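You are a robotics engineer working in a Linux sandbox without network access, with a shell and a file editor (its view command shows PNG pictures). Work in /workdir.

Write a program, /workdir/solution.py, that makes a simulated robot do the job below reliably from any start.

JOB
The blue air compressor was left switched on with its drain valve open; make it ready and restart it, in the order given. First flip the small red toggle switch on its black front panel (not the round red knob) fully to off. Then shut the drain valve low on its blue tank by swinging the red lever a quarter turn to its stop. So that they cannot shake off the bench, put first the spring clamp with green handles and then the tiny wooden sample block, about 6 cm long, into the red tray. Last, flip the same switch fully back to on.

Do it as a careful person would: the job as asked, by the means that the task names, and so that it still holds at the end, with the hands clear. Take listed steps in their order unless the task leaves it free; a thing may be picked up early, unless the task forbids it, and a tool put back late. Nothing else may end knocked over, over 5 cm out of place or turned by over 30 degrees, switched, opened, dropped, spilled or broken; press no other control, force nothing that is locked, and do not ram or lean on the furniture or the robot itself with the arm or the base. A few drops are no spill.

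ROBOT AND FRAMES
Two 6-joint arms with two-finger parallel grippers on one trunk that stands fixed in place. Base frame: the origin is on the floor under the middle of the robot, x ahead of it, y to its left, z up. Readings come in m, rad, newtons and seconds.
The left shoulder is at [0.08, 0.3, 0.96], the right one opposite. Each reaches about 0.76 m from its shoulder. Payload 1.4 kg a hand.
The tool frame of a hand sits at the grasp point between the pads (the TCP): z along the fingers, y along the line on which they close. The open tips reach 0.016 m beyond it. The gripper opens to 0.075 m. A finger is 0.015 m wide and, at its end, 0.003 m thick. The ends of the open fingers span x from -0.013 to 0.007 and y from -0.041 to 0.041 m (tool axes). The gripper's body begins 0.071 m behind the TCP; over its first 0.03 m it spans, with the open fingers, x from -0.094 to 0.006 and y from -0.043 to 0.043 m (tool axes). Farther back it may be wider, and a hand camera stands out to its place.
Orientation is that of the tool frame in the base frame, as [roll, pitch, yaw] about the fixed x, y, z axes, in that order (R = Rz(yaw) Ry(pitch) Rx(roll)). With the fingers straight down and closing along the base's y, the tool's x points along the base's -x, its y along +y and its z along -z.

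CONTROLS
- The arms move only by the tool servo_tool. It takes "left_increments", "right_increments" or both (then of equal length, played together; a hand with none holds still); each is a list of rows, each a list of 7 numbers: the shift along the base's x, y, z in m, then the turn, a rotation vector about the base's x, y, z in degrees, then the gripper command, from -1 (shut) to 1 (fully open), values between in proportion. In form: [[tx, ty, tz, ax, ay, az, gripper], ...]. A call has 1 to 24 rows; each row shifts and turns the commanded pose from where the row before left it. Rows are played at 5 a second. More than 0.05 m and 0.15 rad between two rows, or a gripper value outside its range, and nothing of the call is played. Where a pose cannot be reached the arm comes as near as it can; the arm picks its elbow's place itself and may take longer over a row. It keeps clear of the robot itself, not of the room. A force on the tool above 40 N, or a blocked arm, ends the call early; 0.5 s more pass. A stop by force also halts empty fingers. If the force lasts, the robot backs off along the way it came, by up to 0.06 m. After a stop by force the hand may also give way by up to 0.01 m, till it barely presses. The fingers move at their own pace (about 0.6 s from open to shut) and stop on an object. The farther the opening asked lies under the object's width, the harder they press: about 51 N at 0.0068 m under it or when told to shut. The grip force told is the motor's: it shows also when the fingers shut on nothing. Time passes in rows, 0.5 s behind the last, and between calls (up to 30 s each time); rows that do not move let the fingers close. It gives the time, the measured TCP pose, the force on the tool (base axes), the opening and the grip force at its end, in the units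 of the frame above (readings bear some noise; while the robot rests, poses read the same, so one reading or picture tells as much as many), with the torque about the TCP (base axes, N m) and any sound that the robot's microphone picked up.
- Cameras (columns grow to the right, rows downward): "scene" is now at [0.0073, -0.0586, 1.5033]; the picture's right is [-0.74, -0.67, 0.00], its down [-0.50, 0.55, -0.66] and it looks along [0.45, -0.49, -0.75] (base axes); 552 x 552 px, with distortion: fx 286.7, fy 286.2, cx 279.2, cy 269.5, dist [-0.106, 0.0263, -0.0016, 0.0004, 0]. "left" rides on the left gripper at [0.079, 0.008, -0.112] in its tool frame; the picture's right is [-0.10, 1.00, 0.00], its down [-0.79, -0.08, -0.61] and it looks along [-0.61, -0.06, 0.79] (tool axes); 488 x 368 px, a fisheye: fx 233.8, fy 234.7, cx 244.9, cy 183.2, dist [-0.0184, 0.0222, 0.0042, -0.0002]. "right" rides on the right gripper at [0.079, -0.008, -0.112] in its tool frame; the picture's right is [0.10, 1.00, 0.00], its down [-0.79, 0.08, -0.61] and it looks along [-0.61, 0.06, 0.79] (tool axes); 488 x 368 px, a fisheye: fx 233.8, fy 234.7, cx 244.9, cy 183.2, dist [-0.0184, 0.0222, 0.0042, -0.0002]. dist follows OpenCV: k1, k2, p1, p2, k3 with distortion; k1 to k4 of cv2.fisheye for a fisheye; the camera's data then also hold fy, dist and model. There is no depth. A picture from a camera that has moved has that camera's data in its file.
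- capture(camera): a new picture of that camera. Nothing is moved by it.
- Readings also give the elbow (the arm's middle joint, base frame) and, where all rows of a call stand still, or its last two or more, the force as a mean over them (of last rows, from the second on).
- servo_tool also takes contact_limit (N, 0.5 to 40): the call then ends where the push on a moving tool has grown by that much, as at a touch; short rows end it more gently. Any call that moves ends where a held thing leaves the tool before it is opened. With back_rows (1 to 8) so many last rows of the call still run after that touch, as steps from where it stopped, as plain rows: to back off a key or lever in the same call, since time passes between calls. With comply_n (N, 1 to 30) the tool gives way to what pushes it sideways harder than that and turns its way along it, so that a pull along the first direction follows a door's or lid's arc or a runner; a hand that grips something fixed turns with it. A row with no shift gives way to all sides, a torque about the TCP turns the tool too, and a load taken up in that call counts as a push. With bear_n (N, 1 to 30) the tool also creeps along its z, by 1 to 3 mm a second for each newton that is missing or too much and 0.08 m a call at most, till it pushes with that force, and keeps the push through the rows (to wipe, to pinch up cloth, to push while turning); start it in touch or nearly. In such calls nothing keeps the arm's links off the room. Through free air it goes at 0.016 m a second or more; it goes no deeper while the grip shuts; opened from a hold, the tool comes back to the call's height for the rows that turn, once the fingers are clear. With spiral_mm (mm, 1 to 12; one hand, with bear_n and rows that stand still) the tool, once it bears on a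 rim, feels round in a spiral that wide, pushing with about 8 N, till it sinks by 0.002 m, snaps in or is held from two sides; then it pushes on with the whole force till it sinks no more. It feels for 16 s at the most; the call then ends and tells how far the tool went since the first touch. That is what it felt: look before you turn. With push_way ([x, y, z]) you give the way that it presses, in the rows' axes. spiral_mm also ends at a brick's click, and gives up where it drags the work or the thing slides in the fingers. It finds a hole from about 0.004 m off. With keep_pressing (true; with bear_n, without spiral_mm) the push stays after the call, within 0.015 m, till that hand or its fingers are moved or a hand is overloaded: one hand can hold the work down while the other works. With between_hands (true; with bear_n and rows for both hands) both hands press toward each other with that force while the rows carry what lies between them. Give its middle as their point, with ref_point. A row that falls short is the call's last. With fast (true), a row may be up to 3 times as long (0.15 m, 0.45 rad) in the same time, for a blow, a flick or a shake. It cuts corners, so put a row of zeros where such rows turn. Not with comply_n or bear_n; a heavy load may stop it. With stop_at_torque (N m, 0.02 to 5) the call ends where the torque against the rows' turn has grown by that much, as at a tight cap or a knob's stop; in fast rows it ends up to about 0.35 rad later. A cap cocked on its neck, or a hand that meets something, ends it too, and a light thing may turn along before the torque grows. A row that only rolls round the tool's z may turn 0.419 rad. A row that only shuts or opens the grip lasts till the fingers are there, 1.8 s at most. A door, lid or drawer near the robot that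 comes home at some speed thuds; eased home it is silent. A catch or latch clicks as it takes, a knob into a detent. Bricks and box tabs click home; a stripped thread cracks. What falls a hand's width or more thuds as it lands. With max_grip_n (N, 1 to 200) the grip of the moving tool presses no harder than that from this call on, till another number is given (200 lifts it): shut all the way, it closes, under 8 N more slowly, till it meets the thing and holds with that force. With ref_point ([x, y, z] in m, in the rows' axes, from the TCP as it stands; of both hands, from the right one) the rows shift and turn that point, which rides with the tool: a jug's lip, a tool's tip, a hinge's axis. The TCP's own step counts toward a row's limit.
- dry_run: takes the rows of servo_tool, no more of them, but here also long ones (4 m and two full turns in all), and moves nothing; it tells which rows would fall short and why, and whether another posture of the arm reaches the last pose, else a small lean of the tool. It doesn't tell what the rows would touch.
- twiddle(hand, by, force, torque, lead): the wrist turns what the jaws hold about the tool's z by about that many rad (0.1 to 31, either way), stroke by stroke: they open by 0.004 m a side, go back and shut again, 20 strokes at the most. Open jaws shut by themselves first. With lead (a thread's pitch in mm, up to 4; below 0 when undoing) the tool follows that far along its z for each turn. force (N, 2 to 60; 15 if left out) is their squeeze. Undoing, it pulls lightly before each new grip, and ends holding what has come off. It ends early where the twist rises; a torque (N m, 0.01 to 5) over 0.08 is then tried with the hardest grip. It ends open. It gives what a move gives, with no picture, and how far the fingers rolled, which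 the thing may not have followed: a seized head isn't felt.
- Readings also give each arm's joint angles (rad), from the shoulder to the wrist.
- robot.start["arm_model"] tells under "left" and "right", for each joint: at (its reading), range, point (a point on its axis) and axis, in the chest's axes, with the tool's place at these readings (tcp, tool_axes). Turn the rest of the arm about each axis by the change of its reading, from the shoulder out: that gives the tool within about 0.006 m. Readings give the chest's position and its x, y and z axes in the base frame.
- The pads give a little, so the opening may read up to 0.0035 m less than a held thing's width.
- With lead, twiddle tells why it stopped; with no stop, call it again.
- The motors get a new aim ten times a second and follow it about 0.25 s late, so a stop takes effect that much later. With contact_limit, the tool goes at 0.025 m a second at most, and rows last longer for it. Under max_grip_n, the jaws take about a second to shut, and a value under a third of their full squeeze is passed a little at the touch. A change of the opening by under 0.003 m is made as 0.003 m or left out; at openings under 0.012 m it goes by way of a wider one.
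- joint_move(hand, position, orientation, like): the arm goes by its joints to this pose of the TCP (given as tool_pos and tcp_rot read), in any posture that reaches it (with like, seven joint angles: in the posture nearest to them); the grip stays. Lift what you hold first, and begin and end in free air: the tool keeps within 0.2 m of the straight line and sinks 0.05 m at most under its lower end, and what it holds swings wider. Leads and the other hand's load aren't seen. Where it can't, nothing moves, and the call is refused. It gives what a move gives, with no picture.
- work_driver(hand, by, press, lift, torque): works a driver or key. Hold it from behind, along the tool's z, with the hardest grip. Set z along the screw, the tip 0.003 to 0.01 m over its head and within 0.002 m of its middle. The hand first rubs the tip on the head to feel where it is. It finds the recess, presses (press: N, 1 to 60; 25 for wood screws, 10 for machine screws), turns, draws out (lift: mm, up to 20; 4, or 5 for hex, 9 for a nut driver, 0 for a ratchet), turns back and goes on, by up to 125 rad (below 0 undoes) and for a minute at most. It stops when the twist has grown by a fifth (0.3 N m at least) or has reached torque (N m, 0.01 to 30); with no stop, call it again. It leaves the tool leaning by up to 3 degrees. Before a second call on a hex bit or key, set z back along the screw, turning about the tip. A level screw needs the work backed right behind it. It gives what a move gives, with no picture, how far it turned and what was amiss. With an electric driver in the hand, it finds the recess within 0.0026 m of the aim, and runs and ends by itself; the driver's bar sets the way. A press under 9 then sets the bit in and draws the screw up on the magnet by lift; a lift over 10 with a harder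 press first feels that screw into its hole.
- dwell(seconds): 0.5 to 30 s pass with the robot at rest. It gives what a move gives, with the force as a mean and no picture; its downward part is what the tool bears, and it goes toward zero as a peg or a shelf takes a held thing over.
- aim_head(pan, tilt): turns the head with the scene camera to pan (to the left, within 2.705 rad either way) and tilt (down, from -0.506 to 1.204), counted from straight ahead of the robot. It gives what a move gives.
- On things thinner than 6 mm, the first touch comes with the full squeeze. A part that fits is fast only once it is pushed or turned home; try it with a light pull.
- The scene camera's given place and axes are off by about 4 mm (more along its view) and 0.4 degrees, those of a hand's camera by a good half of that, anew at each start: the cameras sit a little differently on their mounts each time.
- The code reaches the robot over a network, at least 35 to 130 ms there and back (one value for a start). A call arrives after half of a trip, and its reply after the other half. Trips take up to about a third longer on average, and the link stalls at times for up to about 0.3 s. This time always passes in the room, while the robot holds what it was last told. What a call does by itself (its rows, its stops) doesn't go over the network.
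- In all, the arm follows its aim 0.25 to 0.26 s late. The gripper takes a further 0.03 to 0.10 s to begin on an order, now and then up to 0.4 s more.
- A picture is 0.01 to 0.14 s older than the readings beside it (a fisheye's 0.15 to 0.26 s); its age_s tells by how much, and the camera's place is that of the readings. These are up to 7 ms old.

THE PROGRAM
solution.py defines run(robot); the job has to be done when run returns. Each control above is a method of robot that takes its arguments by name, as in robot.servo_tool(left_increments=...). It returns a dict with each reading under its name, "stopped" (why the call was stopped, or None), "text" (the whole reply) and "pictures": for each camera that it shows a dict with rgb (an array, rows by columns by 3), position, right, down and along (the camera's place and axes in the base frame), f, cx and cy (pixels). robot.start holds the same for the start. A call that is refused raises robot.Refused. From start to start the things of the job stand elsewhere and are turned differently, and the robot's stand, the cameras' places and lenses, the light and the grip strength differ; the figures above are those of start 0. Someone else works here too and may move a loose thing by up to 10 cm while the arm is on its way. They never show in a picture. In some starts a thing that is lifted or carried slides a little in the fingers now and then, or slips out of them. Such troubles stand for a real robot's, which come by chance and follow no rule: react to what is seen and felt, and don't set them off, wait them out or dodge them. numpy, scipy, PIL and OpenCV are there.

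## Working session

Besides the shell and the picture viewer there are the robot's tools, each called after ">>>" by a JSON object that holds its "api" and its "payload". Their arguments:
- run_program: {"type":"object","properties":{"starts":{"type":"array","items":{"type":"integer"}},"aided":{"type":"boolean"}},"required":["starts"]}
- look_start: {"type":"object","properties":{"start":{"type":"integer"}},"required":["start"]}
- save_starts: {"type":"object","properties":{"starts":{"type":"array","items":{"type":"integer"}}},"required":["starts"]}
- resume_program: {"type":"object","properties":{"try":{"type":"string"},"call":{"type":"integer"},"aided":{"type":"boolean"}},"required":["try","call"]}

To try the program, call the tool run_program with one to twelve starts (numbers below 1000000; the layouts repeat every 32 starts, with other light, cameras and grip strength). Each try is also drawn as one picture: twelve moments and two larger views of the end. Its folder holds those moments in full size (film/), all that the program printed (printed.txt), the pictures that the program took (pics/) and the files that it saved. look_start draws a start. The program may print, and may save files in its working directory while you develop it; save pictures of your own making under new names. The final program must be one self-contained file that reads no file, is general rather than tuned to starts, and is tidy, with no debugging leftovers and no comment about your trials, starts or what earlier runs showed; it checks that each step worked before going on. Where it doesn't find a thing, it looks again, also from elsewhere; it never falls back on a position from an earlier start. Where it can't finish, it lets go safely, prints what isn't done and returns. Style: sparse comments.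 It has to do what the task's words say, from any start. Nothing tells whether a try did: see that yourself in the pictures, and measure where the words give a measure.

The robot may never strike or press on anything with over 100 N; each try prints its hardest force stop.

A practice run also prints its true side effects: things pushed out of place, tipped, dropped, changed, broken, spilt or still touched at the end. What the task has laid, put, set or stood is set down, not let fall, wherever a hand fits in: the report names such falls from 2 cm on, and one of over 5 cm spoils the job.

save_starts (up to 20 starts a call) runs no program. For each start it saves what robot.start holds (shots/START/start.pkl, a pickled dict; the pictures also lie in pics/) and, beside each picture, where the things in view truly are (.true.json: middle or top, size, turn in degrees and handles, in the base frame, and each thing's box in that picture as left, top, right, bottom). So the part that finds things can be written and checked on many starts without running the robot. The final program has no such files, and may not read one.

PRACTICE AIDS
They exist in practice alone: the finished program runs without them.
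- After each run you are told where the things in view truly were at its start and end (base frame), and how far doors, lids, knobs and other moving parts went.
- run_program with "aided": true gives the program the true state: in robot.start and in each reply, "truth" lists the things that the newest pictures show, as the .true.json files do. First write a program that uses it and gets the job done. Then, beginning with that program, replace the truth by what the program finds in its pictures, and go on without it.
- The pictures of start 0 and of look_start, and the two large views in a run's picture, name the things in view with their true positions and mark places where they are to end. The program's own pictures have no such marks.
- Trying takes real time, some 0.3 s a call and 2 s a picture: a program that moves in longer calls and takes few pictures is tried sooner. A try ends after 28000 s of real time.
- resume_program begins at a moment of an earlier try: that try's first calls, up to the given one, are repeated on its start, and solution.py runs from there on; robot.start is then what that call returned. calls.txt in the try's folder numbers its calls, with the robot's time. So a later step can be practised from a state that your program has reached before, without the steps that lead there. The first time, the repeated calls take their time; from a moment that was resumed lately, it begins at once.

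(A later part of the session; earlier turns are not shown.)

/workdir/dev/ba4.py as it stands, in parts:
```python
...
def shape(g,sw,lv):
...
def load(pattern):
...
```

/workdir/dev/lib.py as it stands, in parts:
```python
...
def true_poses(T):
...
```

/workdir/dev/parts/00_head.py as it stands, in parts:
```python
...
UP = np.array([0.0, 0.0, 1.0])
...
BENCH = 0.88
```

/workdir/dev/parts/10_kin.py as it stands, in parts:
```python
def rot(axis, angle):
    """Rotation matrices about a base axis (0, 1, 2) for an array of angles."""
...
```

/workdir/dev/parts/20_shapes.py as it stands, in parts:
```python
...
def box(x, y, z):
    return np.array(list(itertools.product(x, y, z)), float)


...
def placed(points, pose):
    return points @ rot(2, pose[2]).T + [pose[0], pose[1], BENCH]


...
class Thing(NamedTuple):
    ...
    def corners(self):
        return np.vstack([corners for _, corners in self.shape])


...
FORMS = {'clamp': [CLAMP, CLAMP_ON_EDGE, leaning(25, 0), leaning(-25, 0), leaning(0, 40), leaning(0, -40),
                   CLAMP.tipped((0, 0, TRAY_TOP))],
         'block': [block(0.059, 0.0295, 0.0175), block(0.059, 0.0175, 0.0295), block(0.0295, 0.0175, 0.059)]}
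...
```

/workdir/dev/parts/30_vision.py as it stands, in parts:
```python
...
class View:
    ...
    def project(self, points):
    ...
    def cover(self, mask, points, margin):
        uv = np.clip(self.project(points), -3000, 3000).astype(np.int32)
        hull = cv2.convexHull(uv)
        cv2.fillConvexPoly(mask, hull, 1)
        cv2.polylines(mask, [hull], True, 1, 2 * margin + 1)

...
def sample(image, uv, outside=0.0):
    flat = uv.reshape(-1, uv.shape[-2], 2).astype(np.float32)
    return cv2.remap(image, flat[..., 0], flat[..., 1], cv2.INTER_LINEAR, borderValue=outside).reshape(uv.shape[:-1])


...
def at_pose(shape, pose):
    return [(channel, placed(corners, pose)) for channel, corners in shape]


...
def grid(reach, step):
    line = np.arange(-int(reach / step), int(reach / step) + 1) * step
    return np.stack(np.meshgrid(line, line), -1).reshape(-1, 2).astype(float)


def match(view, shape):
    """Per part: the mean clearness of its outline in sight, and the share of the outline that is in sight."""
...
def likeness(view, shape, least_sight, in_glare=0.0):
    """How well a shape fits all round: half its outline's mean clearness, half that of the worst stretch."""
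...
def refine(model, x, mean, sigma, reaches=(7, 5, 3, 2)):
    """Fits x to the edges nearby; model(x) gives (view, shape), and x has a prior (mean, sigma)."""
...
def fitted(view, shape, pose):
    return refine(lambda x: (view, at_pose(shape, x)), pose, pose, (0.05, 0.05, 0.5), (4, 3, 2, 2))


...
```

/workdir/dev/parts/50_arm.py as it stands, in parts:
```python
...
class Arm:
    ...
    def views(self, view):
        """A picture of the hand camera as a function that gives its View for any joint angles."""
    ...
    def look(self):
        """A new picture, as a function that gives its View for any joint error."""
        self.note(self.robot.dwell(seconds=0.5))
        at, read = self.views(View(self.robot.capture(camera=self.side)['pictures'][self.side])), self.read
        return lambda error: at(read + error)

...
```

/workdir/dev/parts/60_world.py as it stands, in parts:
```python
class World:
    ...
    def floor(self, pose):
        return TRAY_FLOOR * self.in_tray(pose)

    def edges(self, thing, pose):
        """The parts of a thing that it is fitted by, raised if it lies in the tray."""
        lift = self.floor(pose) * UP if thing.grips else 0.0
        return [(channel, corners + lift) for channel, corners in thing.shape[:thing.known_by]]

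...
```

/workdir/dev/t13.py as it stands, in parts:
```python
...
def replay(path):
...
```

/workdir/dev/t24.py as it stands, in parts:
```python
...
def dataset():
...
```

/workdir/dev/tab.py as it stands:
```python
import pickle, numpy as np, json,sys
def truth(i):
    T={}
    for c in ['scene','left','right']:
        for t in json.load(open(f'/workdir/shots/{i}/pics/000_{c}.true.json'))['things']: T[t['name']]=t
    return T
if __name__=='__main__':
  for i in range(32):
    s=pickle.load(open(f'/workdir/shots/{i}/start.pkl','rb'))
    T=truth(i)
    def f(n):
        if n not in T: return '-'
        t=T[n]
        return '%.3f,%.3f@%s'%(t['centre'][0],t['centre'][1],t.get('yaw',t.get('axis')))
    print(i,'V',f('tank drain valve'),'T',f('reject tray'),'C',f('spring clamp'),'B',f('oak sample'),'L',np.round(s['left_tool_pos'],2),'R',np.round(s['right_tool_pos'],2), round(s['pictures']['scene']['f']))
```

```bash
cd /workdir && ls runs/048_start1083/pics | grep png | head -70 | tr '\n' ' '; echo; ls runs/048_start1058/pics | grep png | tr '\n' ' '; cat dev/mont.py; cat dev/parts/30_vision.py
```

```text
000_left.png 000_right.png 000_scene.png 009_scene.png 014_scene.png 019_right.png 023_right.png 042_right.png 046_right.png 049_right.png 071_right.png 075_right.png 078_right.png 098_right.png 1002_scene.png 1006_left.png 1011_right.png 1014_right.png 1018_scene.png 101_right.png 1021_scene.png 1024_scene.png 1028_left.png 1033_right.png 1036_right.png 1040_scene.png 1043_scene.png 1046_scene.png 1050_left.png 1055_right.png 1058_right.png 105_right.png 1062_scene.png 1065_scene.png 1068_scene.png 1071_right.png 1074_right.png 1078_scene.png 1081_scene.png 1084_scene.png 1088_left.png 1093_right.png 1096_right.png 1100_scene.png 1103_scene.png 1106_scene.png 1110_left.png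 1115_right.png 1118_right.png 1122_scene.png 1125_scene.png 1128_scene.png 1132_left.png 1137_right.png 1140_right.png 1144_scene.png 1147_scene.png 1150_scene.png 1154_left.png 1159_right.png 1162_right.png 1166_scene.png 1169_scene.png 1172_scene.png 1176_left.png 1181_right.png 1184_right.png 1188_scene.png 1191_scene.png 1194_scene.png 
000_left.png 000_right.png 000_scene.png 009_scene.png 014_scene.png 018_left.png 021_left.png 042_left.png 046_left.png 049_left.png 072_left.png 076_left.png 079_left.png 102_left.png 108_scene.png 113_right.png 117_right.png 134_scene.png 139_right.png 146_left.png 152_right.png 158_left.png 164_right.png 168_right.png 171_right.png 177_scene.png 181_right.png 184_right.png 196_right.png 198_right.png 209_right.png 214_left.png 219_left.png 238_left.png import sys,cv2,numpy as np,os
# usage: mont.py out cols scale files...
out=sys.argv[1]; cols=int(sys.argv[2]); sc=float(sys.argv[3]); ims=[]
for f in sys.argv[4:]:
    crop=None
    if ':' in f: f,c=f.split(':'); crop=list(map(int,c.split(',')))
    im=cv2.imread(f)
    if crop: im=im[crop[1]:crop[3],crop[0]:crop[2]]
    im=cv2.resize(im,None,fx=sc,fy=sc,interpolation=cv2.INTER_CUBIC if sc>1 else cv2.INTER_AREA)
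    cv2.putText(im,'/'.join(f.split('/')[-3::2])[-28:],(4,14),0,0.5,(0,255,255),1)
    ims.append(im)
H=max(i.shape[0] for i in ims); W=max(i.shape[1] for i in ims)
rows=(len(ims)+cols-1)//cols
M=np.zeros((rows*H,cols*W,3),np.uint8)
for k,i in enumerate(ims): M[k//cols*H:k//cols*H+i.shape[0],k%cols*W:k%cols*W+i.shape[1]]=i
cv2.imwrite(out,M)


# Vision: shapes are laid over a picture and moved until their outlines sit on colour edges.

class View:
    """A picture with its camera. `hidden` marks the pixels that cannot show the bench."""

    def __init__(self, picture):
        self.rgb = picture['rgb']
        self.p = np.array(picture['position'], float)
        self.R = Rotation.from_matrix(np.array([picture[k] for k in ('right', 'down', 'along')]).T).as_matrix()
        self.f, self.c = np.array([picture['f'], picture['fy']]), np.array([picture['cx'], picture['cy']])
        self.k, self.fisheye = np.array(picture['dist'], float), picture['model'] == 'fisheye'
        self.hidden = np.zeros(self.rgb.shape[:2], np.uint8)
        self.maps = colour_maps(self.rgb)
        if self.fisheye:
            v, u = np.indices(self.hidden.shape)
            radius = np.hypot(u - self.c[0], v - self.c[1]).astype(int)
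            lit = np.bincount(radius.ravel(), self.rgb.max(2).ravel()) / np.maximum(np.bincount(radius.ravel()), 1)
            self.hidden[radius > np.nonzero(lit > 25)[0].max(initial=0) - 10] = 1

    def project(self, points):
        Q, k = (points - self.p) @ self.R, self.k
        if self.fisheye:
            r = np.hypot(Q[..., 0], Q[..., 1]) + 1e-12
            t = np.minimum(np.arctan2(r, Q[..., 2]), 1.7)
            return Q[..., :2] * (t * np.polyval([*k[::-1], 1], t * t) / r)[..., None] * self.f + self.c
        x, y = np.moveaxis(Q[..., :2] / np.maximum(Q[..., 2:], 1e-3), -1, 0)
        r2 = np.minimum(x * x + y * y, 4.0)
        g = 1 + r2 * (k[0] + r2 * (k[1] + r2 * k[4]))
        return np.stack([x * g + 2 * k[2] * x * y + k[3] * (r2 + 2 * x * x),
                         y * g + k[2] * (r2 + 2 * y * y) + 2 * k[3] * x * y], -1) * self.f + self.c

    def moved(self, p, R):
        view = copy.copy(self)
        view.p, view.R = p, R
        return view

    def cover(self, mask, points, margin):
        uv = np.clip(self.project(points), -3000, 3000).astype(np.int32)
        hull = cv2.convexHull(uv)
        cv2.fillConvexPoly(mask, hull, 1)
        cv2.polylines(mask, [hull], True, 1, 2 * margin + 1)

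    def without(self, parts, margin):
        """The same view with these convex parts hidden."""
        view = copy.copy(self)
        view.hidden = self.hidden.copy()
        for corners in parts:
            view.cover(view.hidden, corners, margin)
        return view

    def onto_level(self, points, z):
        ray = points - self.p
        return (self.p + ray * ((z - self.p[2]) / np.minimum(ray[..., 2], -1e-6))[..., None])[..., :2]


def colour_maps(rgb):
    """Channels scaled so that a step of 1 is a clear edge of the thing they are named for."""
    r, g, b = np.moveaxis(cv2.GaussianBlur(rgb.astype(np.float32), (0, 0), 0.7), -1, 0)
    total = r + g + b + 30
    light = np.log(total)
    return {'red': np.clip(np.minimum(r - 2 * g + b, r - b) / total, 0, None) / 0.11,
            'rosy': np.clip((r - g) / (np.ptp([r, g, b], axis=0) + 40), 0, None) / 0.22,
            'green': np.clip(np.minimum(g - r, g - b) / total + 0.06, 0, None) / 0.06,
            'blue': np.clip(np.minimum(b - r, 2 * (g - r)) / total + 0.04, 0, None) / 0.12,
            'bright': light / 0.5, 'shade': -light / 0.2, 'dark': -np.log(r + 15) / 0.25,
            'pale': np.log((b + 10) / (r + 10) ** 0.7) / 0.1, 'glare': (b > 240).astype(np.float32),
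            'brown': np.log((r + 10) / (g + 10)) / 0.05, 'black': -np.log(np.maximum(r, b) + 15) / 0.3}


def sample(image, uv, outside=0.0):
    flat = uv.reshape(-1, uv.shape[-2], 2).astype(np.float32)
    return cv2.remap(image, flat[..., 0], flat[..., 1], cv2.INTER_LINEAR, borderValue=outside).reshape(uv.shape[:-1])


def inside(polygon, points):
    edge = np.roll(polygon, -1, 0) - polygon
    rel = points[:, None] - polygon
    return (edge[:, 0] * rel[..., 1] - edge[:, 1] * rel[..., 0] > 0).all(1)


def facing(rays, down):
    """Axes (right, down, along) of a pinhole camera that looks into the middle of these rays."""
    along = (rays / np.linalg.norm(rays, axis=1, keepdims=True)).sum(0)
    right = np.cross(down, along)
    axes = np.stack([right, np.cross(along, right), along], -1)
    return axes / np.linalg.norm(axes, axis=0)


def flattened(rays, axes):
    rays = rays @ axes
    return rays[:, :2] / np.maximum(rays[:, 2:], 1e-3)


class Outline:
    """Points along the silhouettes of a shape's parts, each a mix of two corners."""

    def __init__(self, view, shape, step):
        corners = np.vstack([c for _, c in shape])
        rays, uv = corners - view.p, view.project(corners)
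        pieces, fronts, first = [], [], 0
        for part, (channel, own) in enumerate(shape):
            axes = facing(own - view.p, view.R[:, 1])
            a = first + cv2.convexHull(flattened(own - view.p, axes).astype(np.float32), returnPoints=False)[:, 0]
            b, first = np.roll(a, -1), first + len(own)
            ends = np.r_[0, np.cumsum(np.linalg.norm(uv[a] - uv[b], axis=1) + 1e-6)]
            n = int(np.clip(ends[-1] / step, 12, 120))
            at = (np.arange(n) + 0.5) * ends[-1] / n
            k = np.searchsorted(ends, at) - 1
            t = (at - ends[k]) / np.diff(ends)[k]
            points = rays[a[k]] + t[:, None] * (rays[b[k]] - rays[a[k]])
            points += 0.02 * (points - rays[a].mean(0)) * (1 if channel != 'shade' else -1)
            keep = np.full(n, channel is not None)
            for front, its_axes in fronts:
                keep &= ~inside(front, flattened(points, its_axes))
            fronts.append((flattened(rays[a], axes), axes))
            pieces.append((np.full(n, part)[keep], a[k][keep], b[k][keep], t[keep]))
        self.part, self.a, self.b, self.t = map(np.concatenate, zip(*pieces))
        self.channels = [channel for channel, _ in shape]

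    def points(self, shape, ahead=0.0):
        corners = np.vstack([c for _, c in shape])
        return corners[self.a] + (self.t + ahead)[:, None] * (corners[self.b] - corners[self.a])

    def drawn(self, shape, project):
        """Places and outward normals."""
        uv = project(self.points(shape))
        d = project(self.points(shape, 0.01)) - uv
        return uv, np.stack([d[:, 1], -d[:, 0]], -1) / (np.linalg.norm(d, axis=1, keepdims=True) + 1e-12)

    def read(self, maps, uv):
        """Each point's own channel at uv (points, n, 2)."""
        values = np.zeros(uv.shape[:-1], np.float32)
        for part in np.unique(self.part):
            values[self.part == part] = sample(maps[self.channels[part]], uv[self.part == part])
        return values

    def contrast(self, maps, hidden, uv, normal, gap):
        """How clear the edge is (-1 to 1) and whether it is in sight, at uv (points, n, 2)."""
        inner, outer = uv - gap * normal[:, None], uv + gap * normal[:, None]
        seen = sample(hidden.astype(np.float32), uv, 1.0) < 0.01
        return np.clip(self.read(maps, inner) - self.read(maps, outer), -1, 1) * seen, seen


def at_pose(shape, pose):
    return [(channel, placed(corners, pose)) for channel, corners in shape]


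def blurred(maps, shape, sigma):
    return {c: cv2.GaussianBlur(maps[c], (0, 0), sigma) for c, _ in shape if c}


def grid(reach, step):
    line = np.arange(-int(reach / step), int(reach / step) + 1) * step
    return np.stack(np.meshgrid(line, line), -1).reshape(-1, 2).astype(float)


def match(view, shape):
    """Per part: the mean clearness of its outline in sight, and the share of the outline that is in sight."""
    outline = Outline(view, shape, 3)
    uv, normal = outline.drawn(shape, view.project)
    value, seen = outline.contrast(view.maps, view.hidden, uv[:, None], normal, 2.0)
    total, count, sight = (np.bincount(outline.part, w, len(shape)) for w in (value[:, 0], None, seen[:, 0]))
    return total / np.maximum(sight, 1), sight / np.maximum(count, 1)


def likeness(view, shape, least_sight, in_glare=0.0):
    """How well a shape fits all round: half its outline's mean clearness, half that of the worst stretch."""
    outline = Outline(view, shape, 1.5)
    uv, normal = outline.drawn(shape, view.project)
    slack = 0.0012 * view.f[0] / np.linalg.norm(shape[0][1].mean(0) - view.p)
    probes = uv[:, None] + np.linspace(-slack, slack, 5)[:, None] * normal[:, None]
    value, seen = outline.contrast(view.maps, view.hidden, probes, normal, 2.0)
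    seen = seen.all(1)
    if seen.mean() < least_sight:
        return 0.0
    value = np.where(sample(view.maps['glare'], uv - 2 * normal) > 0.5, np.maximum(value.max(1), in_glare), value.max(1))[seen]
    window = np.ones(len(value) * len(shape) // 7 + 1)
    return (value.mean() + np.convolve(np.tile(value, 2), window / len(window), 'valid').min()) / 2


def refine(model, x, mean, sigma, reaches=(7, 5, 3, 2)):
    """Fits x to the edges nearby; model(x) gives (view, shape), and x has a prior (mean, sigma)."""
    x, mean, sigma = (np.array(v, float) for v in (x, mean, sigma))
    for reach in reaches:
        view, shape = model(x)
        outline = Outline(view, shape, 3)
        uv, normal = outline.drawn(shape, view.project)
        along = np.arange(-reach, reach + 0.1, 0.5)
        probes = uv[:, None] + along[:, None] * normal[:, None]
        drop = outline.read(view.maps, probes - normal[:, None]) - outline.read(view.maps, probes + normal[:, None])
        best = np.clip((drop * np.exp(-0.5 * (along / reach) ** 2)).argmax(1), 1, len(along) - 2)
        before, peak, after = (drop[np.arange(len(uv)), best + i] for i in (-1, 0, 1))
        offset = along[best] + np.clip(0.25 * (before - after) / np.minimum(before - 2 * peak + after, -1e-6), -0.5, 0.5)
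        weight = np.clip(peak / 0.5 - 0.3, 0, 1) * (sample(view.hidden.astype(np.float32), probes, 1.0).max(1) < 0.01)
        J = np.zeros((len(uv), len(x)))
        for i, nudge in enumerate(np.eye(len(x)) * 1e-4):
            moved_view, moved = model(x + nudge)
            J[:, i] = ((moved_view.project(outline.points(moved)) - uv) * normal).sum(1) / 1e-4
        step = np.zeros(len(x))
        for scale in (reach, reach / 2, reach / 3, reach / 3):
            w = weight * 0.2 / (1 + ((offset - J @ step) / scale) ** 2) ** 2
            step = np.linalg.solve(J.T @ (w[:, None] * J) + np.diag(sigma ** -2), J.T @ (w * offset) + (mean - x) / sigma ** 2)
        x = x + step
    return x


def search(view, shape, centre, reach, yaws, cell=0.09, pixel=0.003, keep=3):
    """Likely poses (x, y, yaw) of a shape on the bench within `reach` of `centre`, best first."""
    corners = np.vstack([c for _, c in shape])
    level = BENCH + corners[:, 2].mean()
    n = int((reach + cell + 2 * np.abs(corners[:, :2]).max()) / pixel)
    floor = grid(n, 1) * pixel + centre
    source = view.project(np.c_[floor, np.full(len(floor), level)]).reshape(2 * n + 1, -1, 2)
    maps = blurred({c: sample(view.maps[c], source) for c, _ in shape if c}, shape, 0.8)
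    hidden = sample(view.hidden.astype(np.float32), source, 1.0)
    tiles = 2 * int(np.ceil(reach / (2 * cell) - 0.5)) + 1
    shifts, found = grid(reach / tiles / pixel + 0.5, 1), []
    for middle in centre + grid(tiles // 2, 1) * 2 * reach / tiles:
        for yaw in yaws:
            posed = at_pose(shape, (*middle, yaw))
            outline = Outline(view, posed, 0.008 * view.f[0] / np.linalg.norm(np.r_[middle, level] - view.p))
            uv, normal = outline.drawn(posed, lambda P: (view.onto_level(P, level) - centre) / pixel + n)
            value, seen = outline.contrast(maps, hidden, uv[:, None] + shifts, -normal, 1.3)
            score = value.sum(0) / np.maximum(seen.sum(0), 0.8 * len(uv))
            found.append((score.max(), (*(middle + shifts[score.argmax()] * pixel), yaw)))
    poses = []
    for _, pose in sorted(found, reverse=True):
        if len(poses) < keep and all(np.hypot(pose[0] - p[0], pose[1] - p[1]) > 0.02 or
                                     abs(wrap(pose[2] - p[2])) > 0.6 for p in poses):
            poses.append(np.array(pose))
    return poses


def align(views, error, doubt, shape):
    """The joint error with which a shape of known place roughly covers its image; views(error) gives the View."""
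    view, shifts, best = views(error), grid(54, 3), (-np.inf,)
    maps = blurred(view.maps, shape, 2.0)
    for roll, ahead in itertools.product((-4 * DEG, 0, 4 * DEG), (-0.015, 0, 0.015)):
        trial = view.moved(view.p + ahead * view.R[:, 2], view.R @ rot(2, roll))
        outline = Outline(trial, shape, 5)
        uv, normal = outline.drawn(shape, trial.project)
        value = outline.contrast(maps, view.hidden, uv[:, None] + shifts, normal, 3.0)[0]
        k = value.mean(0).argmax()
        if value[:, k].mean() > best[0]:
            clear = value[:, k] > 0.3
            best = value[:, k].mean(), outline.points(shape)[clear], uv[clear] + shifts[k]
    _, points, uv = best
    return least_squares(lambda x: np.r_[0.1 * (views(x).project(points) - uv).ravel(), (x - error) / doubt],
                         error, x_scale=0.01).x


def redness(view, shape, part):
    """Sum over a part's image of how far it is red rather than not."""
    mask = np.zeros_like(view.hidden)
    view.cover(mask, shape[part][1], 0)
    return (np.minimum(view.maps['red'][(mask > 0) & (view.hidden == 0)], 1) - 0.5).sum()


def woody(view, corners, brightness, most_red):
    """Whether what these corners enclose is mostly of the colour of wood, and so bright against the picture."""
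    mask = np.zeros_like(view.hidden)
    view.cover(mask, (3 * corners + corners.mean(0)) / 4, 0)
    face = (mask > 0) & (view.hidden == 0)
    r, g, b = view.rgb[face].T.astype(float)
    bright = r + g + b > brightness * np.percentile(view.rgb[::4, ::4].sum(2)[view.hidden[::4, ::4] == 0], 75)
    warm = (r > 0.92 * np.maximum(g, b)) & ((b < 0.95 * r) | (r > 250))
    return (bright & warm & (view.maps['red'][face] < most_red)).sum() > 0.7 * face.sum() + 4


def rating(view, thing, pose, floor=0.0):
    shape = [(channel, corners + floor * UP) for channel, corners in at_pose(thing.shape, pose)]
    if thing.name != 'block':
        return likeness(view, shape, 0.25 if thing is TRAY and view.fisheye else 0.55)
    (_, top), (_, body) = shape
    if not (woody(view, top, 0.6, 0.5) and woody(view, body, 0.2, np.inf)):
        return 0.0
    # Where glare drowns the edges of the top, the shaded sides have to tell.
    return likeness(view, shape[:1], 0.55, 0.8 * match(view, shape)[0][1])


def candidates(view, thing, centre, reach, cell):
    yaws = np.arange(0, thing.period, 10 * DEG)
    return [pose for n in sorted({thing.known_by, len(thing.shape)})
            for pose in search(view, thing.shape[:n], centre, reach, yaws, cell, thing.pixel, 8 if reach > 0.2 else 5)]


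def fitted(view, shape, pose):
    return refine(lambda x: (view, at_pose(shape, x)), pose, pose, (0.05, 0.05, 0.5), (4, 3, 2, 2))


def bench_edge(view, pose):
    """Where the bench ends in front of the compressor, in its frame: at the first long step from light to dark."""
    ahead = np.arange(-0.25, -0.7, -0.004)
    uv = view.project(placed(box(ahead, np.arange(-0.45, 0.45, 0.01), (0,)), pose)).reshape(len(ahead), -1, 2)
    light, seen = sample(view.maps['bright'], uv), sample(view.hidden.astype(np.float32), uv, 1.0) < 0.01
    seen = seen[:-3] & seen[3:]
    drop = (np.clip(light[:-3] - light[3:], -0.25, 0.25) * seen).sum(1) / np.maximum(seen.sum(1), 20)
    return min(ahead[:-3][drop > 0.16][:1], default=-0.7) - 0.015


def find_compressor(view, shape):
    """Its pose, looked for around the bluest spots of the picture, or None."""
    floor = grid(1.2, 0.02)
    blue = cv2.GaussianBlur(np.minimum(view.maps['blue'], 1) * (view.hidden == 0), (0, 0), 5)
    blue = sample(blue, view.project(np.c_[floor, np.full(len(floor), BENCH + TANK_Z)]))
    for _ in range(4):
        seed = floor[blue.argmax()]
        blue[np.linalg.norm(floor - seed, axis=1) < 0.2] = 0
        yaws = np.arctan2(seed[1], seed[0]) + np.arange(-56, 57, 8) * DEG
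        poses = search(view, shape, seed * (1 - 0.08 / max(np.hypot(*seed), 0.1)), 0.13, yaws, 0.05, 0.005, 3)
        for pose in (fitted(view, shape, pose) for pose in poses):
            clear, sight = match(view, at_pose(shape, pose))
            if clear @ sight > 4.3:
                return pose
    return None
```

```bash
cd /workdir && ls runs/048_start1083/pics | grep png | sort -n | head -40 | tr '\n' ' '; P=runs/048_start1083/pics; python dev/mont.py /tmp/m1.png 3 1 $P/170_*.png $P/174_scene.png $P/184_*.png $P/189_*.png $P/192_*.png $P/014_scene.png; ls $P/170*
```

```text
000_left.png 000_right.png 000_scene.png 009_scene.png 014_scene.png 019_right.png 023_right.png 042_right.png 046_right.png 049_right.png 071_right.png 075_right.png 078_right.png 098_right.png 101_right.png 105_right.png 122_right.png 128_scene.png 133_left.png 136_left.png 157_left.png 162_right.png 167_right.png 178_right.png 189_right.png 194_scene.png 198_right.png 201_right.png 205_scene.png 209_scene.png 213_scene.png 218_left.png 224_right.png 227_right.png 231_scene.png 235_scene.png 239_scene.png 244_left.png 249_right.png 252_right.png [ WARN:0@0.015] global loadsave.cpp:275 findDecoder imread_('runs/048_start1083/pics/170_*.png'): can't open/read file: check file path/integrity
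Traceback (most recent call last):
  File "/workdir/dev/mont.py", line 9, in <module>
    im=cv2.resize(im,None,fx=sc,fy=sc,interpolation=cv2.INTER_CUBIC if sc>1 else cv2.INTER_AREA)
cv2.error: OpenCV(4.12.0) /io/opencv/modules/imgproc/src/resize.cpp:4208: error: (-215:Assertion failed) !ssize.empty() in function 'resize'

ls: cannot access 'runs/048_start1083/pics/170*': No such file or directory
```

View /tmp/m1.png

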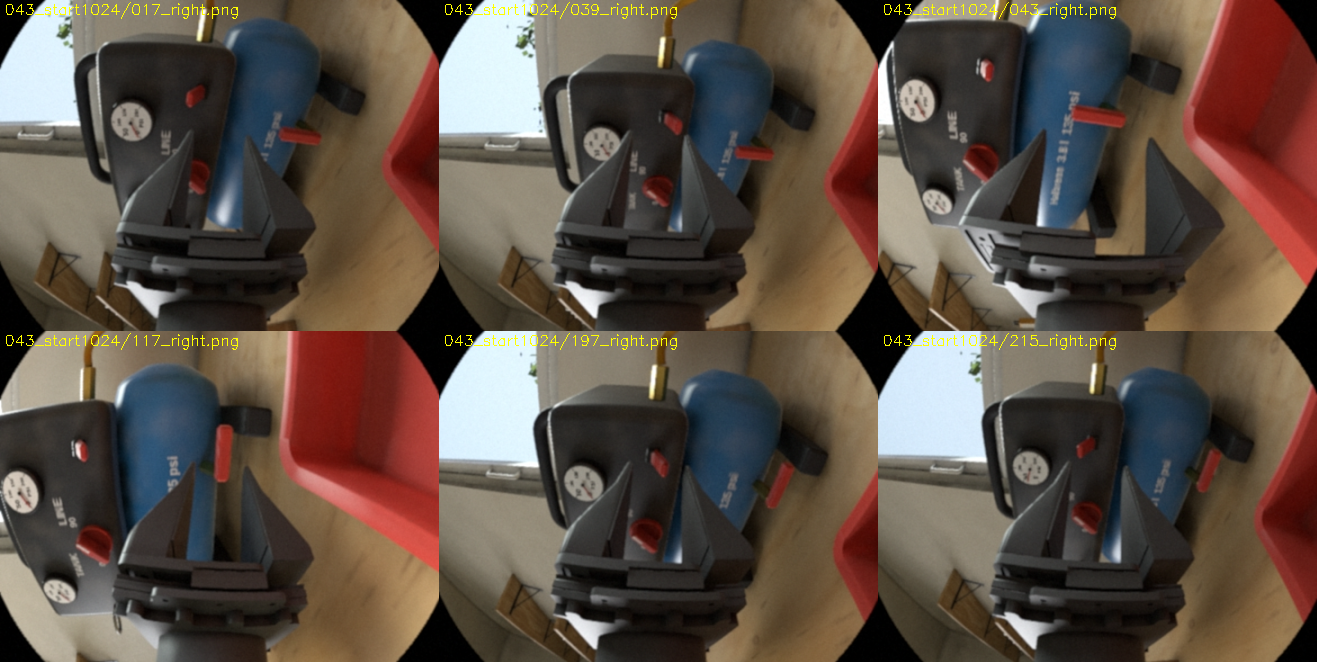

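```bash
cd /workdir && P=runs/048_start1083/pics; python dev/mont.py /tmp/m5.png 3 1 $P/194_scene.png:100,100,552,468 $P/198_right.png $P/201_right.png $P/218_left.png $P/224_right.png $P/227_right.png
```

```text
(no output)
```

View /tmp/m5.png

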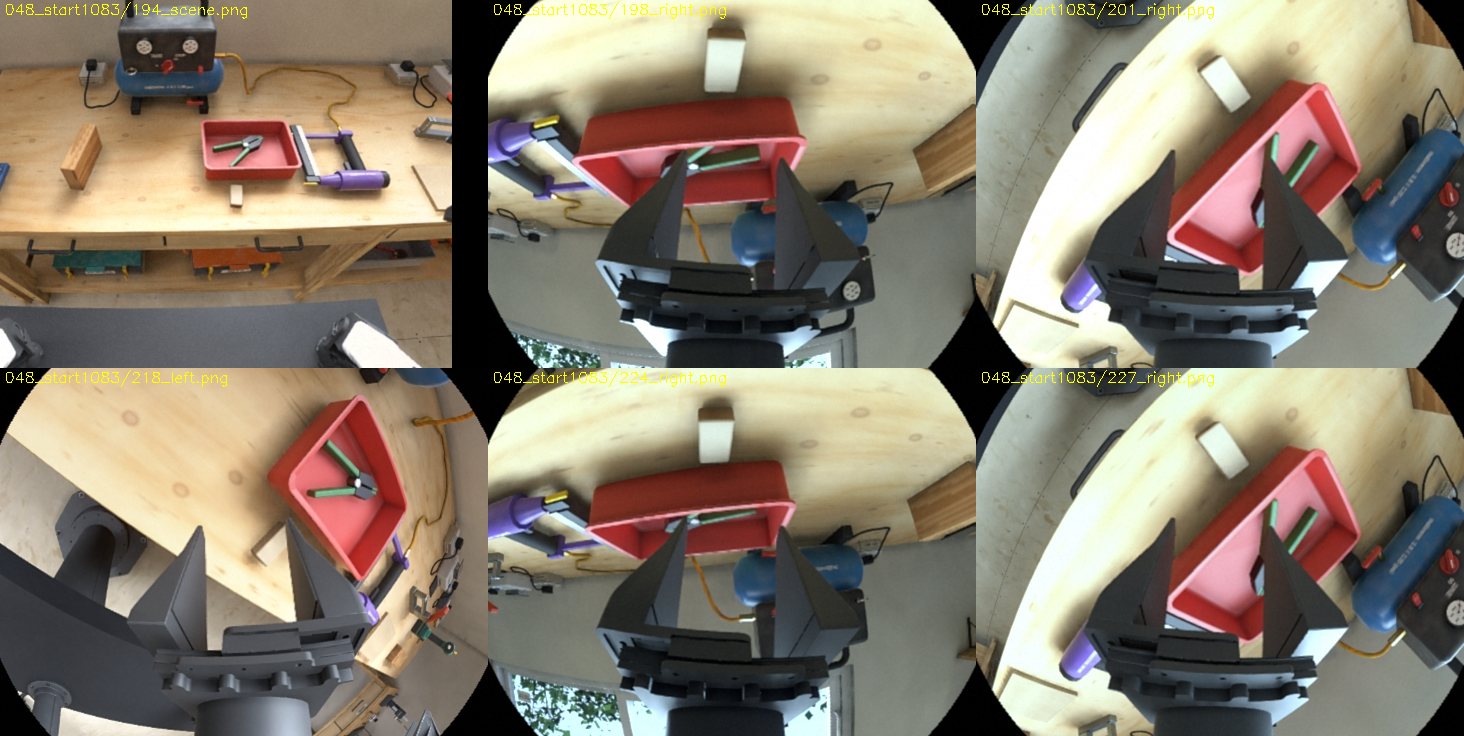

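```bash
cd /workdir && python - <<'EOF'
import cv2,numpy as np
P='runs/048_start1083/pics/'
for f,(x,y),(bx,by) in (('198_right',(237,65),(300,50)),('201_right',(248,85),(300,40)),('224_right',(228,70),(300,50)),('218_left',(275,178),(200,100))):
    im=cv2.imread(P+f+'.png')[...,::-1].astype(float)
    a=im[y-4:y+4,x-4:x+4].mean((0,1)); b=im[by-8:by+8,bx-8:bx+8].mean((0,1))
    print(f,a.round(),'b/r %.3f g/r %.3f'%(a[2]/a[0],a[1]/a[0]),' bench',b.round(),'b/r %.3f g/r %.3f'%(b[2]/b[0],b[1]/b[0]))
EOF
cat dev/e13.py | grep -n "warm" -B3 -A6; ls dev/t6*.py; head -30 dev/t66.py dev/t67.py; cat dev/lib.py | head -80
```

```text
198_right [229. 243. 230.] b/r 1.002 g/r 1.063  bench [216. 208. 165.] b/r 0.765 g/r 0.961
201_right [243. 254. 243.] b/r 1.002 g/r 1.048  bench [230. 223. 177.] b/r 0.770 g/r 0.968
224_right [222. 238. 227.] b/r 1.023 g/r 1.072  bench [213. 205. 166.] b/r 0.779 g/r 0.966
218_left [238. 224. 197.] b/r 0.829 g/r 0.942  bench [243. 220. 174.] b/r 0.716 g/r 0.906
32-    \"\"\"Taken by its ends it needs level jaws, or one pad would hardly get under its top edge.\"\"\"
33-""")
34-sub('30_vision', "    return (bright & (r > 0.92 * np.maximum(g, b)) & (view.maps['red'][face] < most_red)).sum() > 0.7 * face.sum() + 4",
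35: "    warm = (r > 0.92 * np.maximum(g, b)) & ((b < 0.95 * r) | (r > 250))\n    return (bright & warm & (view.maps['red'][face] < most_red)).sum() > 0.7 * face.sum() + 4")
36-sub('60_world', """        self.refuted = []  #""", """        self.hunch = False  # the block's place rests on a poor sight of it
37-        self.refuted = []  #""")
38-sub('60_world', """            self.keep(thing, pose)
39-            snap""", """            self.keep(thing, pose, score)
40-            snap""")
41-sub('60_world', "        self.keep(thing, x[6:])\n", "        self.keep(thing, x[6:], 1.0)\n")
dev/t6.py
dev/t60.py
dev/t61.py
dev/t62.py
dev/t63.py
dev/t64.py
dev/t65.py
dev/t66.py
dev/t67.py
dev/t68.py
dev/t69.py
==> dev/t66.py <==
# replay of the nailer looks of run 033/1019
from t10 import *
import json, glob
lib.VERB=1
for n in (284,287,304,307,310,341,345,365,383,412):
    w=setup(27); y=90*DEG
    w.poses['clamp']=np.r_[np.array([0.556,-0.21])-rot(2,y)[:2,:2]@[-0.0129,0.0218],y]; w.poses.pop('block')
    w.handled={'block'}; w.angles=np.array([-SWITCH_THROW,0.0])
    f='/workdir/runs/033_start1019/pics/%d_right'%n
    j=json.load(open(f+'.json')); j['rgb']=cv2.imread(f+'.png')[:,:,::-1].copy()
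    v=View(j); a=w.arms[1]; Rt=v.R@a.camera.R.T; a.read=a.chain.ik(v.p-Rt@a.camera.p,Rt)[0]; a.width=0.045
    a.error=np.array([20,8,-5,-40,20,20])*1e-3
    at=a.views(v); read=a.read.copy(); a.look=lambda: (lambda e: at(read+e))
    near=np.array([0.60,-0.335,0.0]); print(n,end=' ')
    if w.look_down(a,FORMS['block'],near): print('   ->',w.poses['block'], w.forms['block'].grips[0].width)

==> dev/t67.py <==
# true block: does the not-grey test cost anything? (hand looks and head pictures)
from t24 import *
from t13 import replay
import glob
lib.VERB=0
new=lib.woody
def old(view, corners, brightness, most_red):
    mask = np.zeros_like(view.hidden)
    view.cover(mask, (3 * corners + corners.mean(0)) / 4, 0)
    face = (mask > 0) & (view.hidden == 0)
    r, g, b = view.rgb[face].T.astype(float)
    bright = r + g + b > brightness * np.percentile(view.rgb[::4, ::4].sum(2)[view.hidden[::4, ::4] == 0], 75)
    return (bright & (r > 0.92 * np.maximum(g, b)) & (view.maps['red'][face] < most_red)).sum() > 0.7 * face.sum() + 4
th=FORMS['block'][0]
if sys.argv[1]=='head':
    n=0
    for tag,w,v,T in dataset():
        if 'block' not in T: continue
        pose=fitted(v,th.shape[:1],T['block']); r=[]
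        for lib.woody in (old,new): r.append(rating(v,th,pose))
        n+=r[0]>0.6
        if r[0]>0.5 and r[1]<r[0]: print(tag,np.round(r,2))
    print('head n',n)
else:
    n=0
    for f in sorted(glob.glob('/workdir/runs/0[23][0-9]_*/look_*.pkl')):
        if int(f.split('runs/')[1][:3])<23: continue
        s=pickle.load(open(f,'rb'))
        if s['name']!='block' or 'block' not in s['true'] or np.hypot(*(s['near']-s['true']['block'])[:2])>0.02: continue
        w,a,s=replay(f); views=a.look(); guess=np.r_[a.error,s['near']]
import glob,sys,os,pickle,json,time
_src=''.join(open(f).read() for f in sorted(glob.glob('/workdir/dev/parts/*.py')))
open('/tmp/_all.py','w').write(_src)
exec(compile(_src,'/tmp/_all.py','exec'))
np.set_printoptions(precision=3,suppress=True,linewidth=170)
sys.path.insert(0,'/workdir/dev')
from tab import truth
def start(i): return pickle.load(open(f'/workdir/shots/{i}/start.pkl','rb'))
def loadpic(path):
    pic=json.load(open(path+'.json')); pic['rgb']=cv2.imread(path+'.png')[:,:,::-1].copy(); return pic
def trace(*a,level=1):
    if level<=VERB: print(*a)
VERB=1
def true_poses(T):
    if isinstance(T,list): T={t['name']:t for t in T}
    o={}
    if 'tank drain valve' in T:
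        v=T['tank drain valve']; yaw=np.arctan2(-v['axis'][1],-v['axis'][0]); o['compressor']=np.r_[np.array(v['pivot'][:2])+rot(2,yaw)[:2,:2]@[0.005,0.06],yaw]
    for k,n in (('tray','reject tray'),('block','oak sample'),('timber','newel block')):
        if n in T: o[k]=np.r_[T[n]['centre'][:2],T[n]['yaw']*DEG]
    if 'spring clamp' in T:
        t=T['spring clamp']; y=t['yaw']*DEG; o['clamp']=np.r_[np.array(t['centre'][:2])-rot(2,y)[:2,:2]@[-0.0129,0.0218],y]
    return o
def draw(view,shapes,sc=2,hid=True):
    im=view.rgb[:,:,::-1].copy()
    if hid: im[view.hidden>0]=(im[view.hidden>0]*0.7+[50,0,50]).astype(np.uint8)
    im=cv2.resize(im,None,fx=sc,fy=sc,interpolation=cv2.INTER_CUBIC)
    for sh in shapes:
        o=Outline(view,sh,3); uv,n=o.drawn(sh,view.project)
        for p in uv:
            if np.abs(p).max()<2000: cv2.circle(im,tuple(((p+.5)*sc*16-8).astype(int)),10,(0,255,255),-1,cv2.LINE_AA,4)
    return im
def tile(ims,cols,path):
    H=max(i.shape[0] for i in ims); W=max(i.shape[1] for i in ims); M=np.zeros(((len(ims)+cols-1)//cols*H,cols*W,3),np.uint8)
    for k,i in enumerate(ims): M[k//cols*H:k//cols*H+i.shape[0],k%cols*W:k%cols*W+i.shape[1]]=i
    cv2.imwrite(path,M)

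TRUE={}
def versus(name,pose):
    if name not in TRUE or pose is None: return ''
    d=pose-TRUE[name]; return 'off %.0f %.0f %.0f'%(d[0]*1000,d[1]*1000,wrap(d[2],2*np.pi if name=='clamp' else np.pi)/DEG)
def snap(*a): pass
def now(n): return None
```

```bash
cd /workdir; ls runs/*/look_*.pkl | wc -l; cat dev/t13.py | head -30; sed -n 30,50p dev/t67.py; grep -n "def dataset" -A22 dev/t24.py; sed -n 55,135p dev/parts/20_shapes.py
```

```text
1647
from lib import *
import lib
def replay(path):
    s=pickle.load(open(path,'rb')); n=int(path.split('start')[1].split('/')[0])
    class R: pass
    r=R(); r.start=start(n%32 if n>71 else n); r.dwell=lambda **k:s['dwell']; r.capture=lambda **k:s['pic']
    w=World(r); w.poses=dict(s['poses']); w.forms={k:v for k,v in dict(tray=TRAY,timber=TIMBER,clamp=CLAMP,block=FORMS['block'][0]).items() if k in w.poses}
    a=w.arms[s['side']=='right']; a.error=s['error']; a.load=s['load']
    if 'camera' in s: a.camera=a.camera.moved(*s['camera'])
    lib.TRUE.clear(); lib.TRUE.update(s['true'])
    return w,a,s
if __name__=='__main__':
  for f in ('142','145'):
    w,a,s=replay(f'/workdir/runs/012_start9/look_{f}.pkl')
    views=a.look(); th=FORMS['block'][0]
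    guess=np.r_[a.error,s['near']]
    model=lambda x:(views(x[:6]),at_pose(th.shape,x[6:]))
    x=refine(model,guess,guess,np.r_[a.DOUBT/2,.05,.05,.5],(10,7,5,3,2))
    v,sh=model(x); print(x, rating(v,th,x[6:]), match(v,sh))
    o=Outline(v,sh[:1],3); uv,n=o.drawn(sh[:1],v.project)
    print(np.round(o.contrast(v.maps,v.hidden,uv[:,None],n,2.0)[0][:,0],1))
    c=uv.mean(0).astype(int); im=draw(v,[sh],5,False)[(c[1]-45)*5:(c[1]+45)*5,(c[0]-65)*5:(c[0]+65)*5] if c[1]>45 else draw(v,[sh],5,False)[:450,(c[0]-65)*5:(c[0]+65)*5]
    cv2.imwrite(f'/tmp/b{f}.png',im)
    print(v.rgb[c[1],c[0]-60:c[0]+60:6].T)
        w,a,s=replay(f); views=a.look(); guess=np.r_[a.error,s['near']]
        x=refine(lambda x:(views(x[:6]),at_pose(w.edges(th,s['near']),x[6:])),guess,guess,np.r_[a.DOUBT,.006,.006,.06],(15,10,7,5,3,2)); r=[]
        for lib.woody in (old,new): r.append(rating(views(x[:6]),th,x[6:],w.floor(x[6:])))
        n+=r[0]>0.6
        if r[0]>0.45 and r[1]<r[0]: print(f[14:],np.round(r,2))
    print('hand n',n)
5:def dataset():
6-    for i in range(72):
7-        class R: start=start(i)
8-        w=World(R); v=w.eye
9-        for a in w.arms: v=a.hidden_in(v)
10-        yield str(i),w,v,true_poses(truth(i))
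11-    for d in sorted(glob.glob('/workdir/runs/01[2-9]_*')+glob.glob('/workdir/runs/0[2-9]*')):
12-        if not os.path.exists(d+'/log.pkl'): continue
13-        log=pickle.load(open(d+'/log.pkl','rb')); caps=[n for n,(name,kw,r) in enumerate(log) if name=='capture' and kw['camera']=='scene']
14-        pics=sorted(glob.glob(d+'/pics/*_scene.png'))[1:]
15-        for n,f in list(zip(caps,pics))[1:2]:
16-            class R: start=start(int(d.split('start')[1])%32)
17-            w=World(R); v=View(loadpic(f[:-4]))
18-            for a in w.arms: a.note(log[n-1][2]); v=a.hidden_in(v)
19-            T=true_poses(truth(int(d.split('start')[1])%32)); T.update(true_poses(log[n][2].get('truth') or []))
20-            yield d[14:],w,v,T
21-if __name__=='__main__':
22-  name=sys.argv[1]; th={'timber':TIMBER,'tray':TRAY}.get(name) or FORMS[name][0]
23-  for P in eval(sys.argv[2]):
24-    for k,x in P.items(): lib.P[k]=x
25-    out=[]; ids=[]
26-    for tag,w,v,T in dataset():
27-        if not {name,'compressor','tray'}<=set(T): continue

class Grip(NamedTuple):
    middle: tuple
    heading: float
    width: float
    dislike: float = 0.0
    tilts: tuple = (0.0, -11 * DEG, 11 * DEG)


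class Thing(NamedTuple):
    name: str
    shape: list
    known_by: int  # how many of its parts have edges that can be relied on
    period: float  # the turn after which it looks the same
    pixel: float  # how finely it is searched for
    grips: tuple = ()
    tip: tuple = ()  # slope, roll and rise of a thing that leans on another
    upright: tuple = ()  # that thing as it would lie on its own

    def level(self):
        return self.upright or self

    def tipped(self, tip):
        if not len(tip):
            return self
        shape = [(channel, corners @ tipping(tip).T + tip[2] * UP) for channel, corners in self.level().shape]
        return self._replace(shape=shape, tip=tuple(tip), upright=self.level())

    def corners(self):
        return np.vstack([corners for _, corners in self.shape])


def tipping(tip):
    return rot(1, tip[0]) @ rot(0, tip[1])


TRAY_HALF, TRAY_FLOOR_HALF, TRAY_TOP, TRAY_FLOOR = (0.1244, 0.0893), (0.1188, 0.084), 0.0605, 0.004
TRAY = Thing('tray', [('rosy', np.vstack([prism(rounded(*TRAY_HALF, 0.016), (TRAY_TOP - 0.004, TRAY_TOP)),
                                          prism(rounded(*TRAY_FLOOR_HALF, 0.012), (0.0015,))]))], 1, np.pi, 0.006)
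TIMBER = Thing('timber', [('brown', box((-0.08, 0.08), (-0.019, 0.019), (0, 0.089)))], 1, np.pi, 0.005)

# The clamp's frame lies at its pivot, x toward the jaws. It is taken by the head or by one handle, so that it stays shut.
HEAD = prism([(x, s * y) for x, y in ((-0.001, 0.019), (0.037, 0.022), (0.062, 0.008)) for s in (-1, 1)], (0.001, 0.019))
HANDLE = prism([(0, 0.010), (0, 0.020), (-0.086, 0.035), (-0.085, 0.043)], (0.002, 0.018))
CLAMP = Thing('clamp', [('dark', HEAD), ('green', HANDLE), ('green', HANDLE * [1, -1, 1])], 3, 2 * np.pi, 0.004,
              (Grip((0.013, 0, 0.01), 0.0, 0.041),
               *(Grip((-0.047, s * 0.028, 0.01), -s * 15.5 * DEG, 0.009, 1.5, (0.0,)) for s in (-1, 1))))
CLAMP_ON_EDGE = CLAMP._replace(
    shape=[(channel, corners - [0.002, -0.01, 0]) for channel, corners in CLAMP.tipped((9.8 * DEG, np.pi / 2, 0.028)).shape],
    grips=(Grip((0.016, 0, 0.026), 0.0, 0.019), Grip((-0.035, 0, 0.055), 0.0, 0.016)))


def block(length, width, height):
    """Taken by its ends it needs level jaws, or one pad would hardly get under its top edge."""
    top = box((-length / 2, length / 2), (-width / 2, width / 2), (height,))
    z = max(height - 0.023, 0.01)
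    return Thing('block', [('pale', top), ('shade', np.vstack([top, top * [1, 1, 0]]))], 1, np.pi, 0.003,
                 (Grip((0, 0, z), 0.0, width), Grip((0, 0, z), np.pi / 2, length, 0.0, (0.0,)),
                  *(Grip((s * length / 4, 0, z), 0.0, width, 1.0) for s in (-1, 1)),
                  *(Grip((0, s * width / 4, z), np.pi / 2, length, 1.5, (0.0,)) for s in (-1, 1))))


def leaning(slope, roll):
    return CLAMP.tipped((slope * DEG, roll * DEG, -CLAMP.tipped((slope * DEG, roll * DEG, 0)).corners()[:, 2].min()))


# After a fall the clamp may stand on its edge, lean on the tray or lie on its rim, and the block may lie on any face.
FORMS = {'clamp': [CLAMP, CLAMP_ON_EDGE, leaning(25, 0), leaning(-25, 0), leaning(0, 40), leaning(0, -40),
                   CLAMP.tipped((0, 0, TRAY_TOP))],
         'block': [block(0.059, 0.0295, 0.0175), block(0.059, 0.0175, 0.0295), block(0.0295, 0.0175, 0.059)]}

TIP = np.array([0.0, 0.0, 0.016])


def hand_parts(opening):
    """Convex parts of a hand in its tool frame: two fingers, body, motor, camera, camera bracket."""
    stations = ((0.016, -0.010, 0.003), (-0.005, -0.022, 0.006), (-0.055, -0.08, 0.022), (-0.085, -0.08, 0.022))
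    finger = np.vstack([box((back, 0.007), (opening / 2, opening / 2 + thick), (z,)) for z, back, thick in stations])
    return [finger, finger * [1, -1, 1], box((-0.094, 0.006), (-0.045, 0.045), (-0.1, -0.071)),
            box((-0.072, -0.016), (-0.028, 0.028), (-0.18, -0.1)), box((0.074, 0.102), (-0.018, 0.018), (-0.138, -0.11)),
            box((-0.016, 0.074), (-0.008, 0.008), (-0.13, -0.12))]
```

```bash
cd /workdir/dev && cat > t71.py <<'EOF'
# colours of true block tops, of the nailer magazine and of the bench around them
from t24 import *
from t13 import replay
import glob
lib.VERB=0
th=FORMS['block'][0]
def face(view,corners):
    mask=np.zeros_like(view.hidden); view.cover(mask,(3*corners+corners.mean(0))/4,0)
    return view.rgb[(mask>0)&(view.hidden==0)].astype(float)
def bench(view,c):
    f=grid(0.2,0.02)+c[:2]; uv=view.project(np.c_[f,np.full(len(f),BENCH)])
    ok=(sample(view.hidden.astype(np.float32),uv,1.0)<0.01)&(sample(view.maps['red'],uv)<0.5)
    px=np.stack([sample(view.rgb[...,i].astype(np.float32),uv) for i in range(3)],-1)[ok]
    if len(px)<5: return np.full(3,np.nan)
    return np.median(px[px.sum(1)>=np.median(px.sum(1))],0)
out=[]
def add(kind,tag,v,pose,floor,comp):
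    top=placed(th.shape[0][1]+floor*UP,pose); px=face(v,top)
    sh=[(c,k+floor*UP) for c,k in at_pose(th.shape,pose)]
    if len(px)>10 and likeness(v,sh[:1],0.55,0.8*match(v,sh)[0][1])>0.6: out.append((kind,tag,np.median(px,0),bench(v,top.mean(0)),floor))
    mag=placed(box((-0.24,-0.14),(-0.378,-0.366),(0.045,)),comp); px=face(v,mag)
    if len(px)>10: out.append((kind+'mag',tag,np.median(px,0),bench(v,mag.mean(0)),0))
if sys.argv[1]=='head':
    for tag,w,v,T in dataset():
        if 'block' in T and 'compressor' in T: add('head',tag,v,fitted(v,th.shape[:1],T['block']),0,T['compressor'])
else:
    for f in sorted(glob.glob('/workdir/runs/0[1234][0-9]_*/look_*.pkl')):
        if int(f.split('runs/')[1][:3])<15: continue
        s=pickle.load(open(f,'rb'))
        if s['name']!='block' or 'block' not in s['true'] or np.hypot(*(s['near']-s['true']['block'])[:2])>0.02: continue
        try:
            w,a,s=replay(f); views=a.look(); guess=np.r_[a.error,s['near']]
        except Exception as e: continue
        x=refine(lambda x:(views(x[:6]),at_pose(w.edges(th,s['near']),x[6:])),guess,guess,np.r_[a.DOUBT,.006,.006,.06],(15,10,7,5,3,2))
        add('hand',f[14:],views(x[:6]),x[6:],w.floor(x[6:]),w.poses['compressor'])
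pickle.dump(out,open('/tmp/col_%s.pkl'%sys.argv[1],'wb')); print(len(out))
EOF
python - <<'EOF'
from lib import *
T=truth(0); P=true_poses(T); print(P['compressor'])
T={t['name']:t for t in T} if isinstance(T,list) else T
m=T['nailer magazine']; print(m, (np.array(m['centre'][:2])-P['compressor'][:2])@rot(2,P['compressor'][2])[:2,:2])
EOF
```

```text
[ 0.682 -0.583 -0.785]
{'name': 'nailer magazine', 'centre': [0.289, -0.714, 0.904], 'handles': [[0.35, -0.774, 0.906]], 'moves': 'slides', 'axis': [0.71, -0.71, 0.0], 'now': 0.0, 'shut_open': [0.0, 0.11]} [-0.185 -0.37 ]
```

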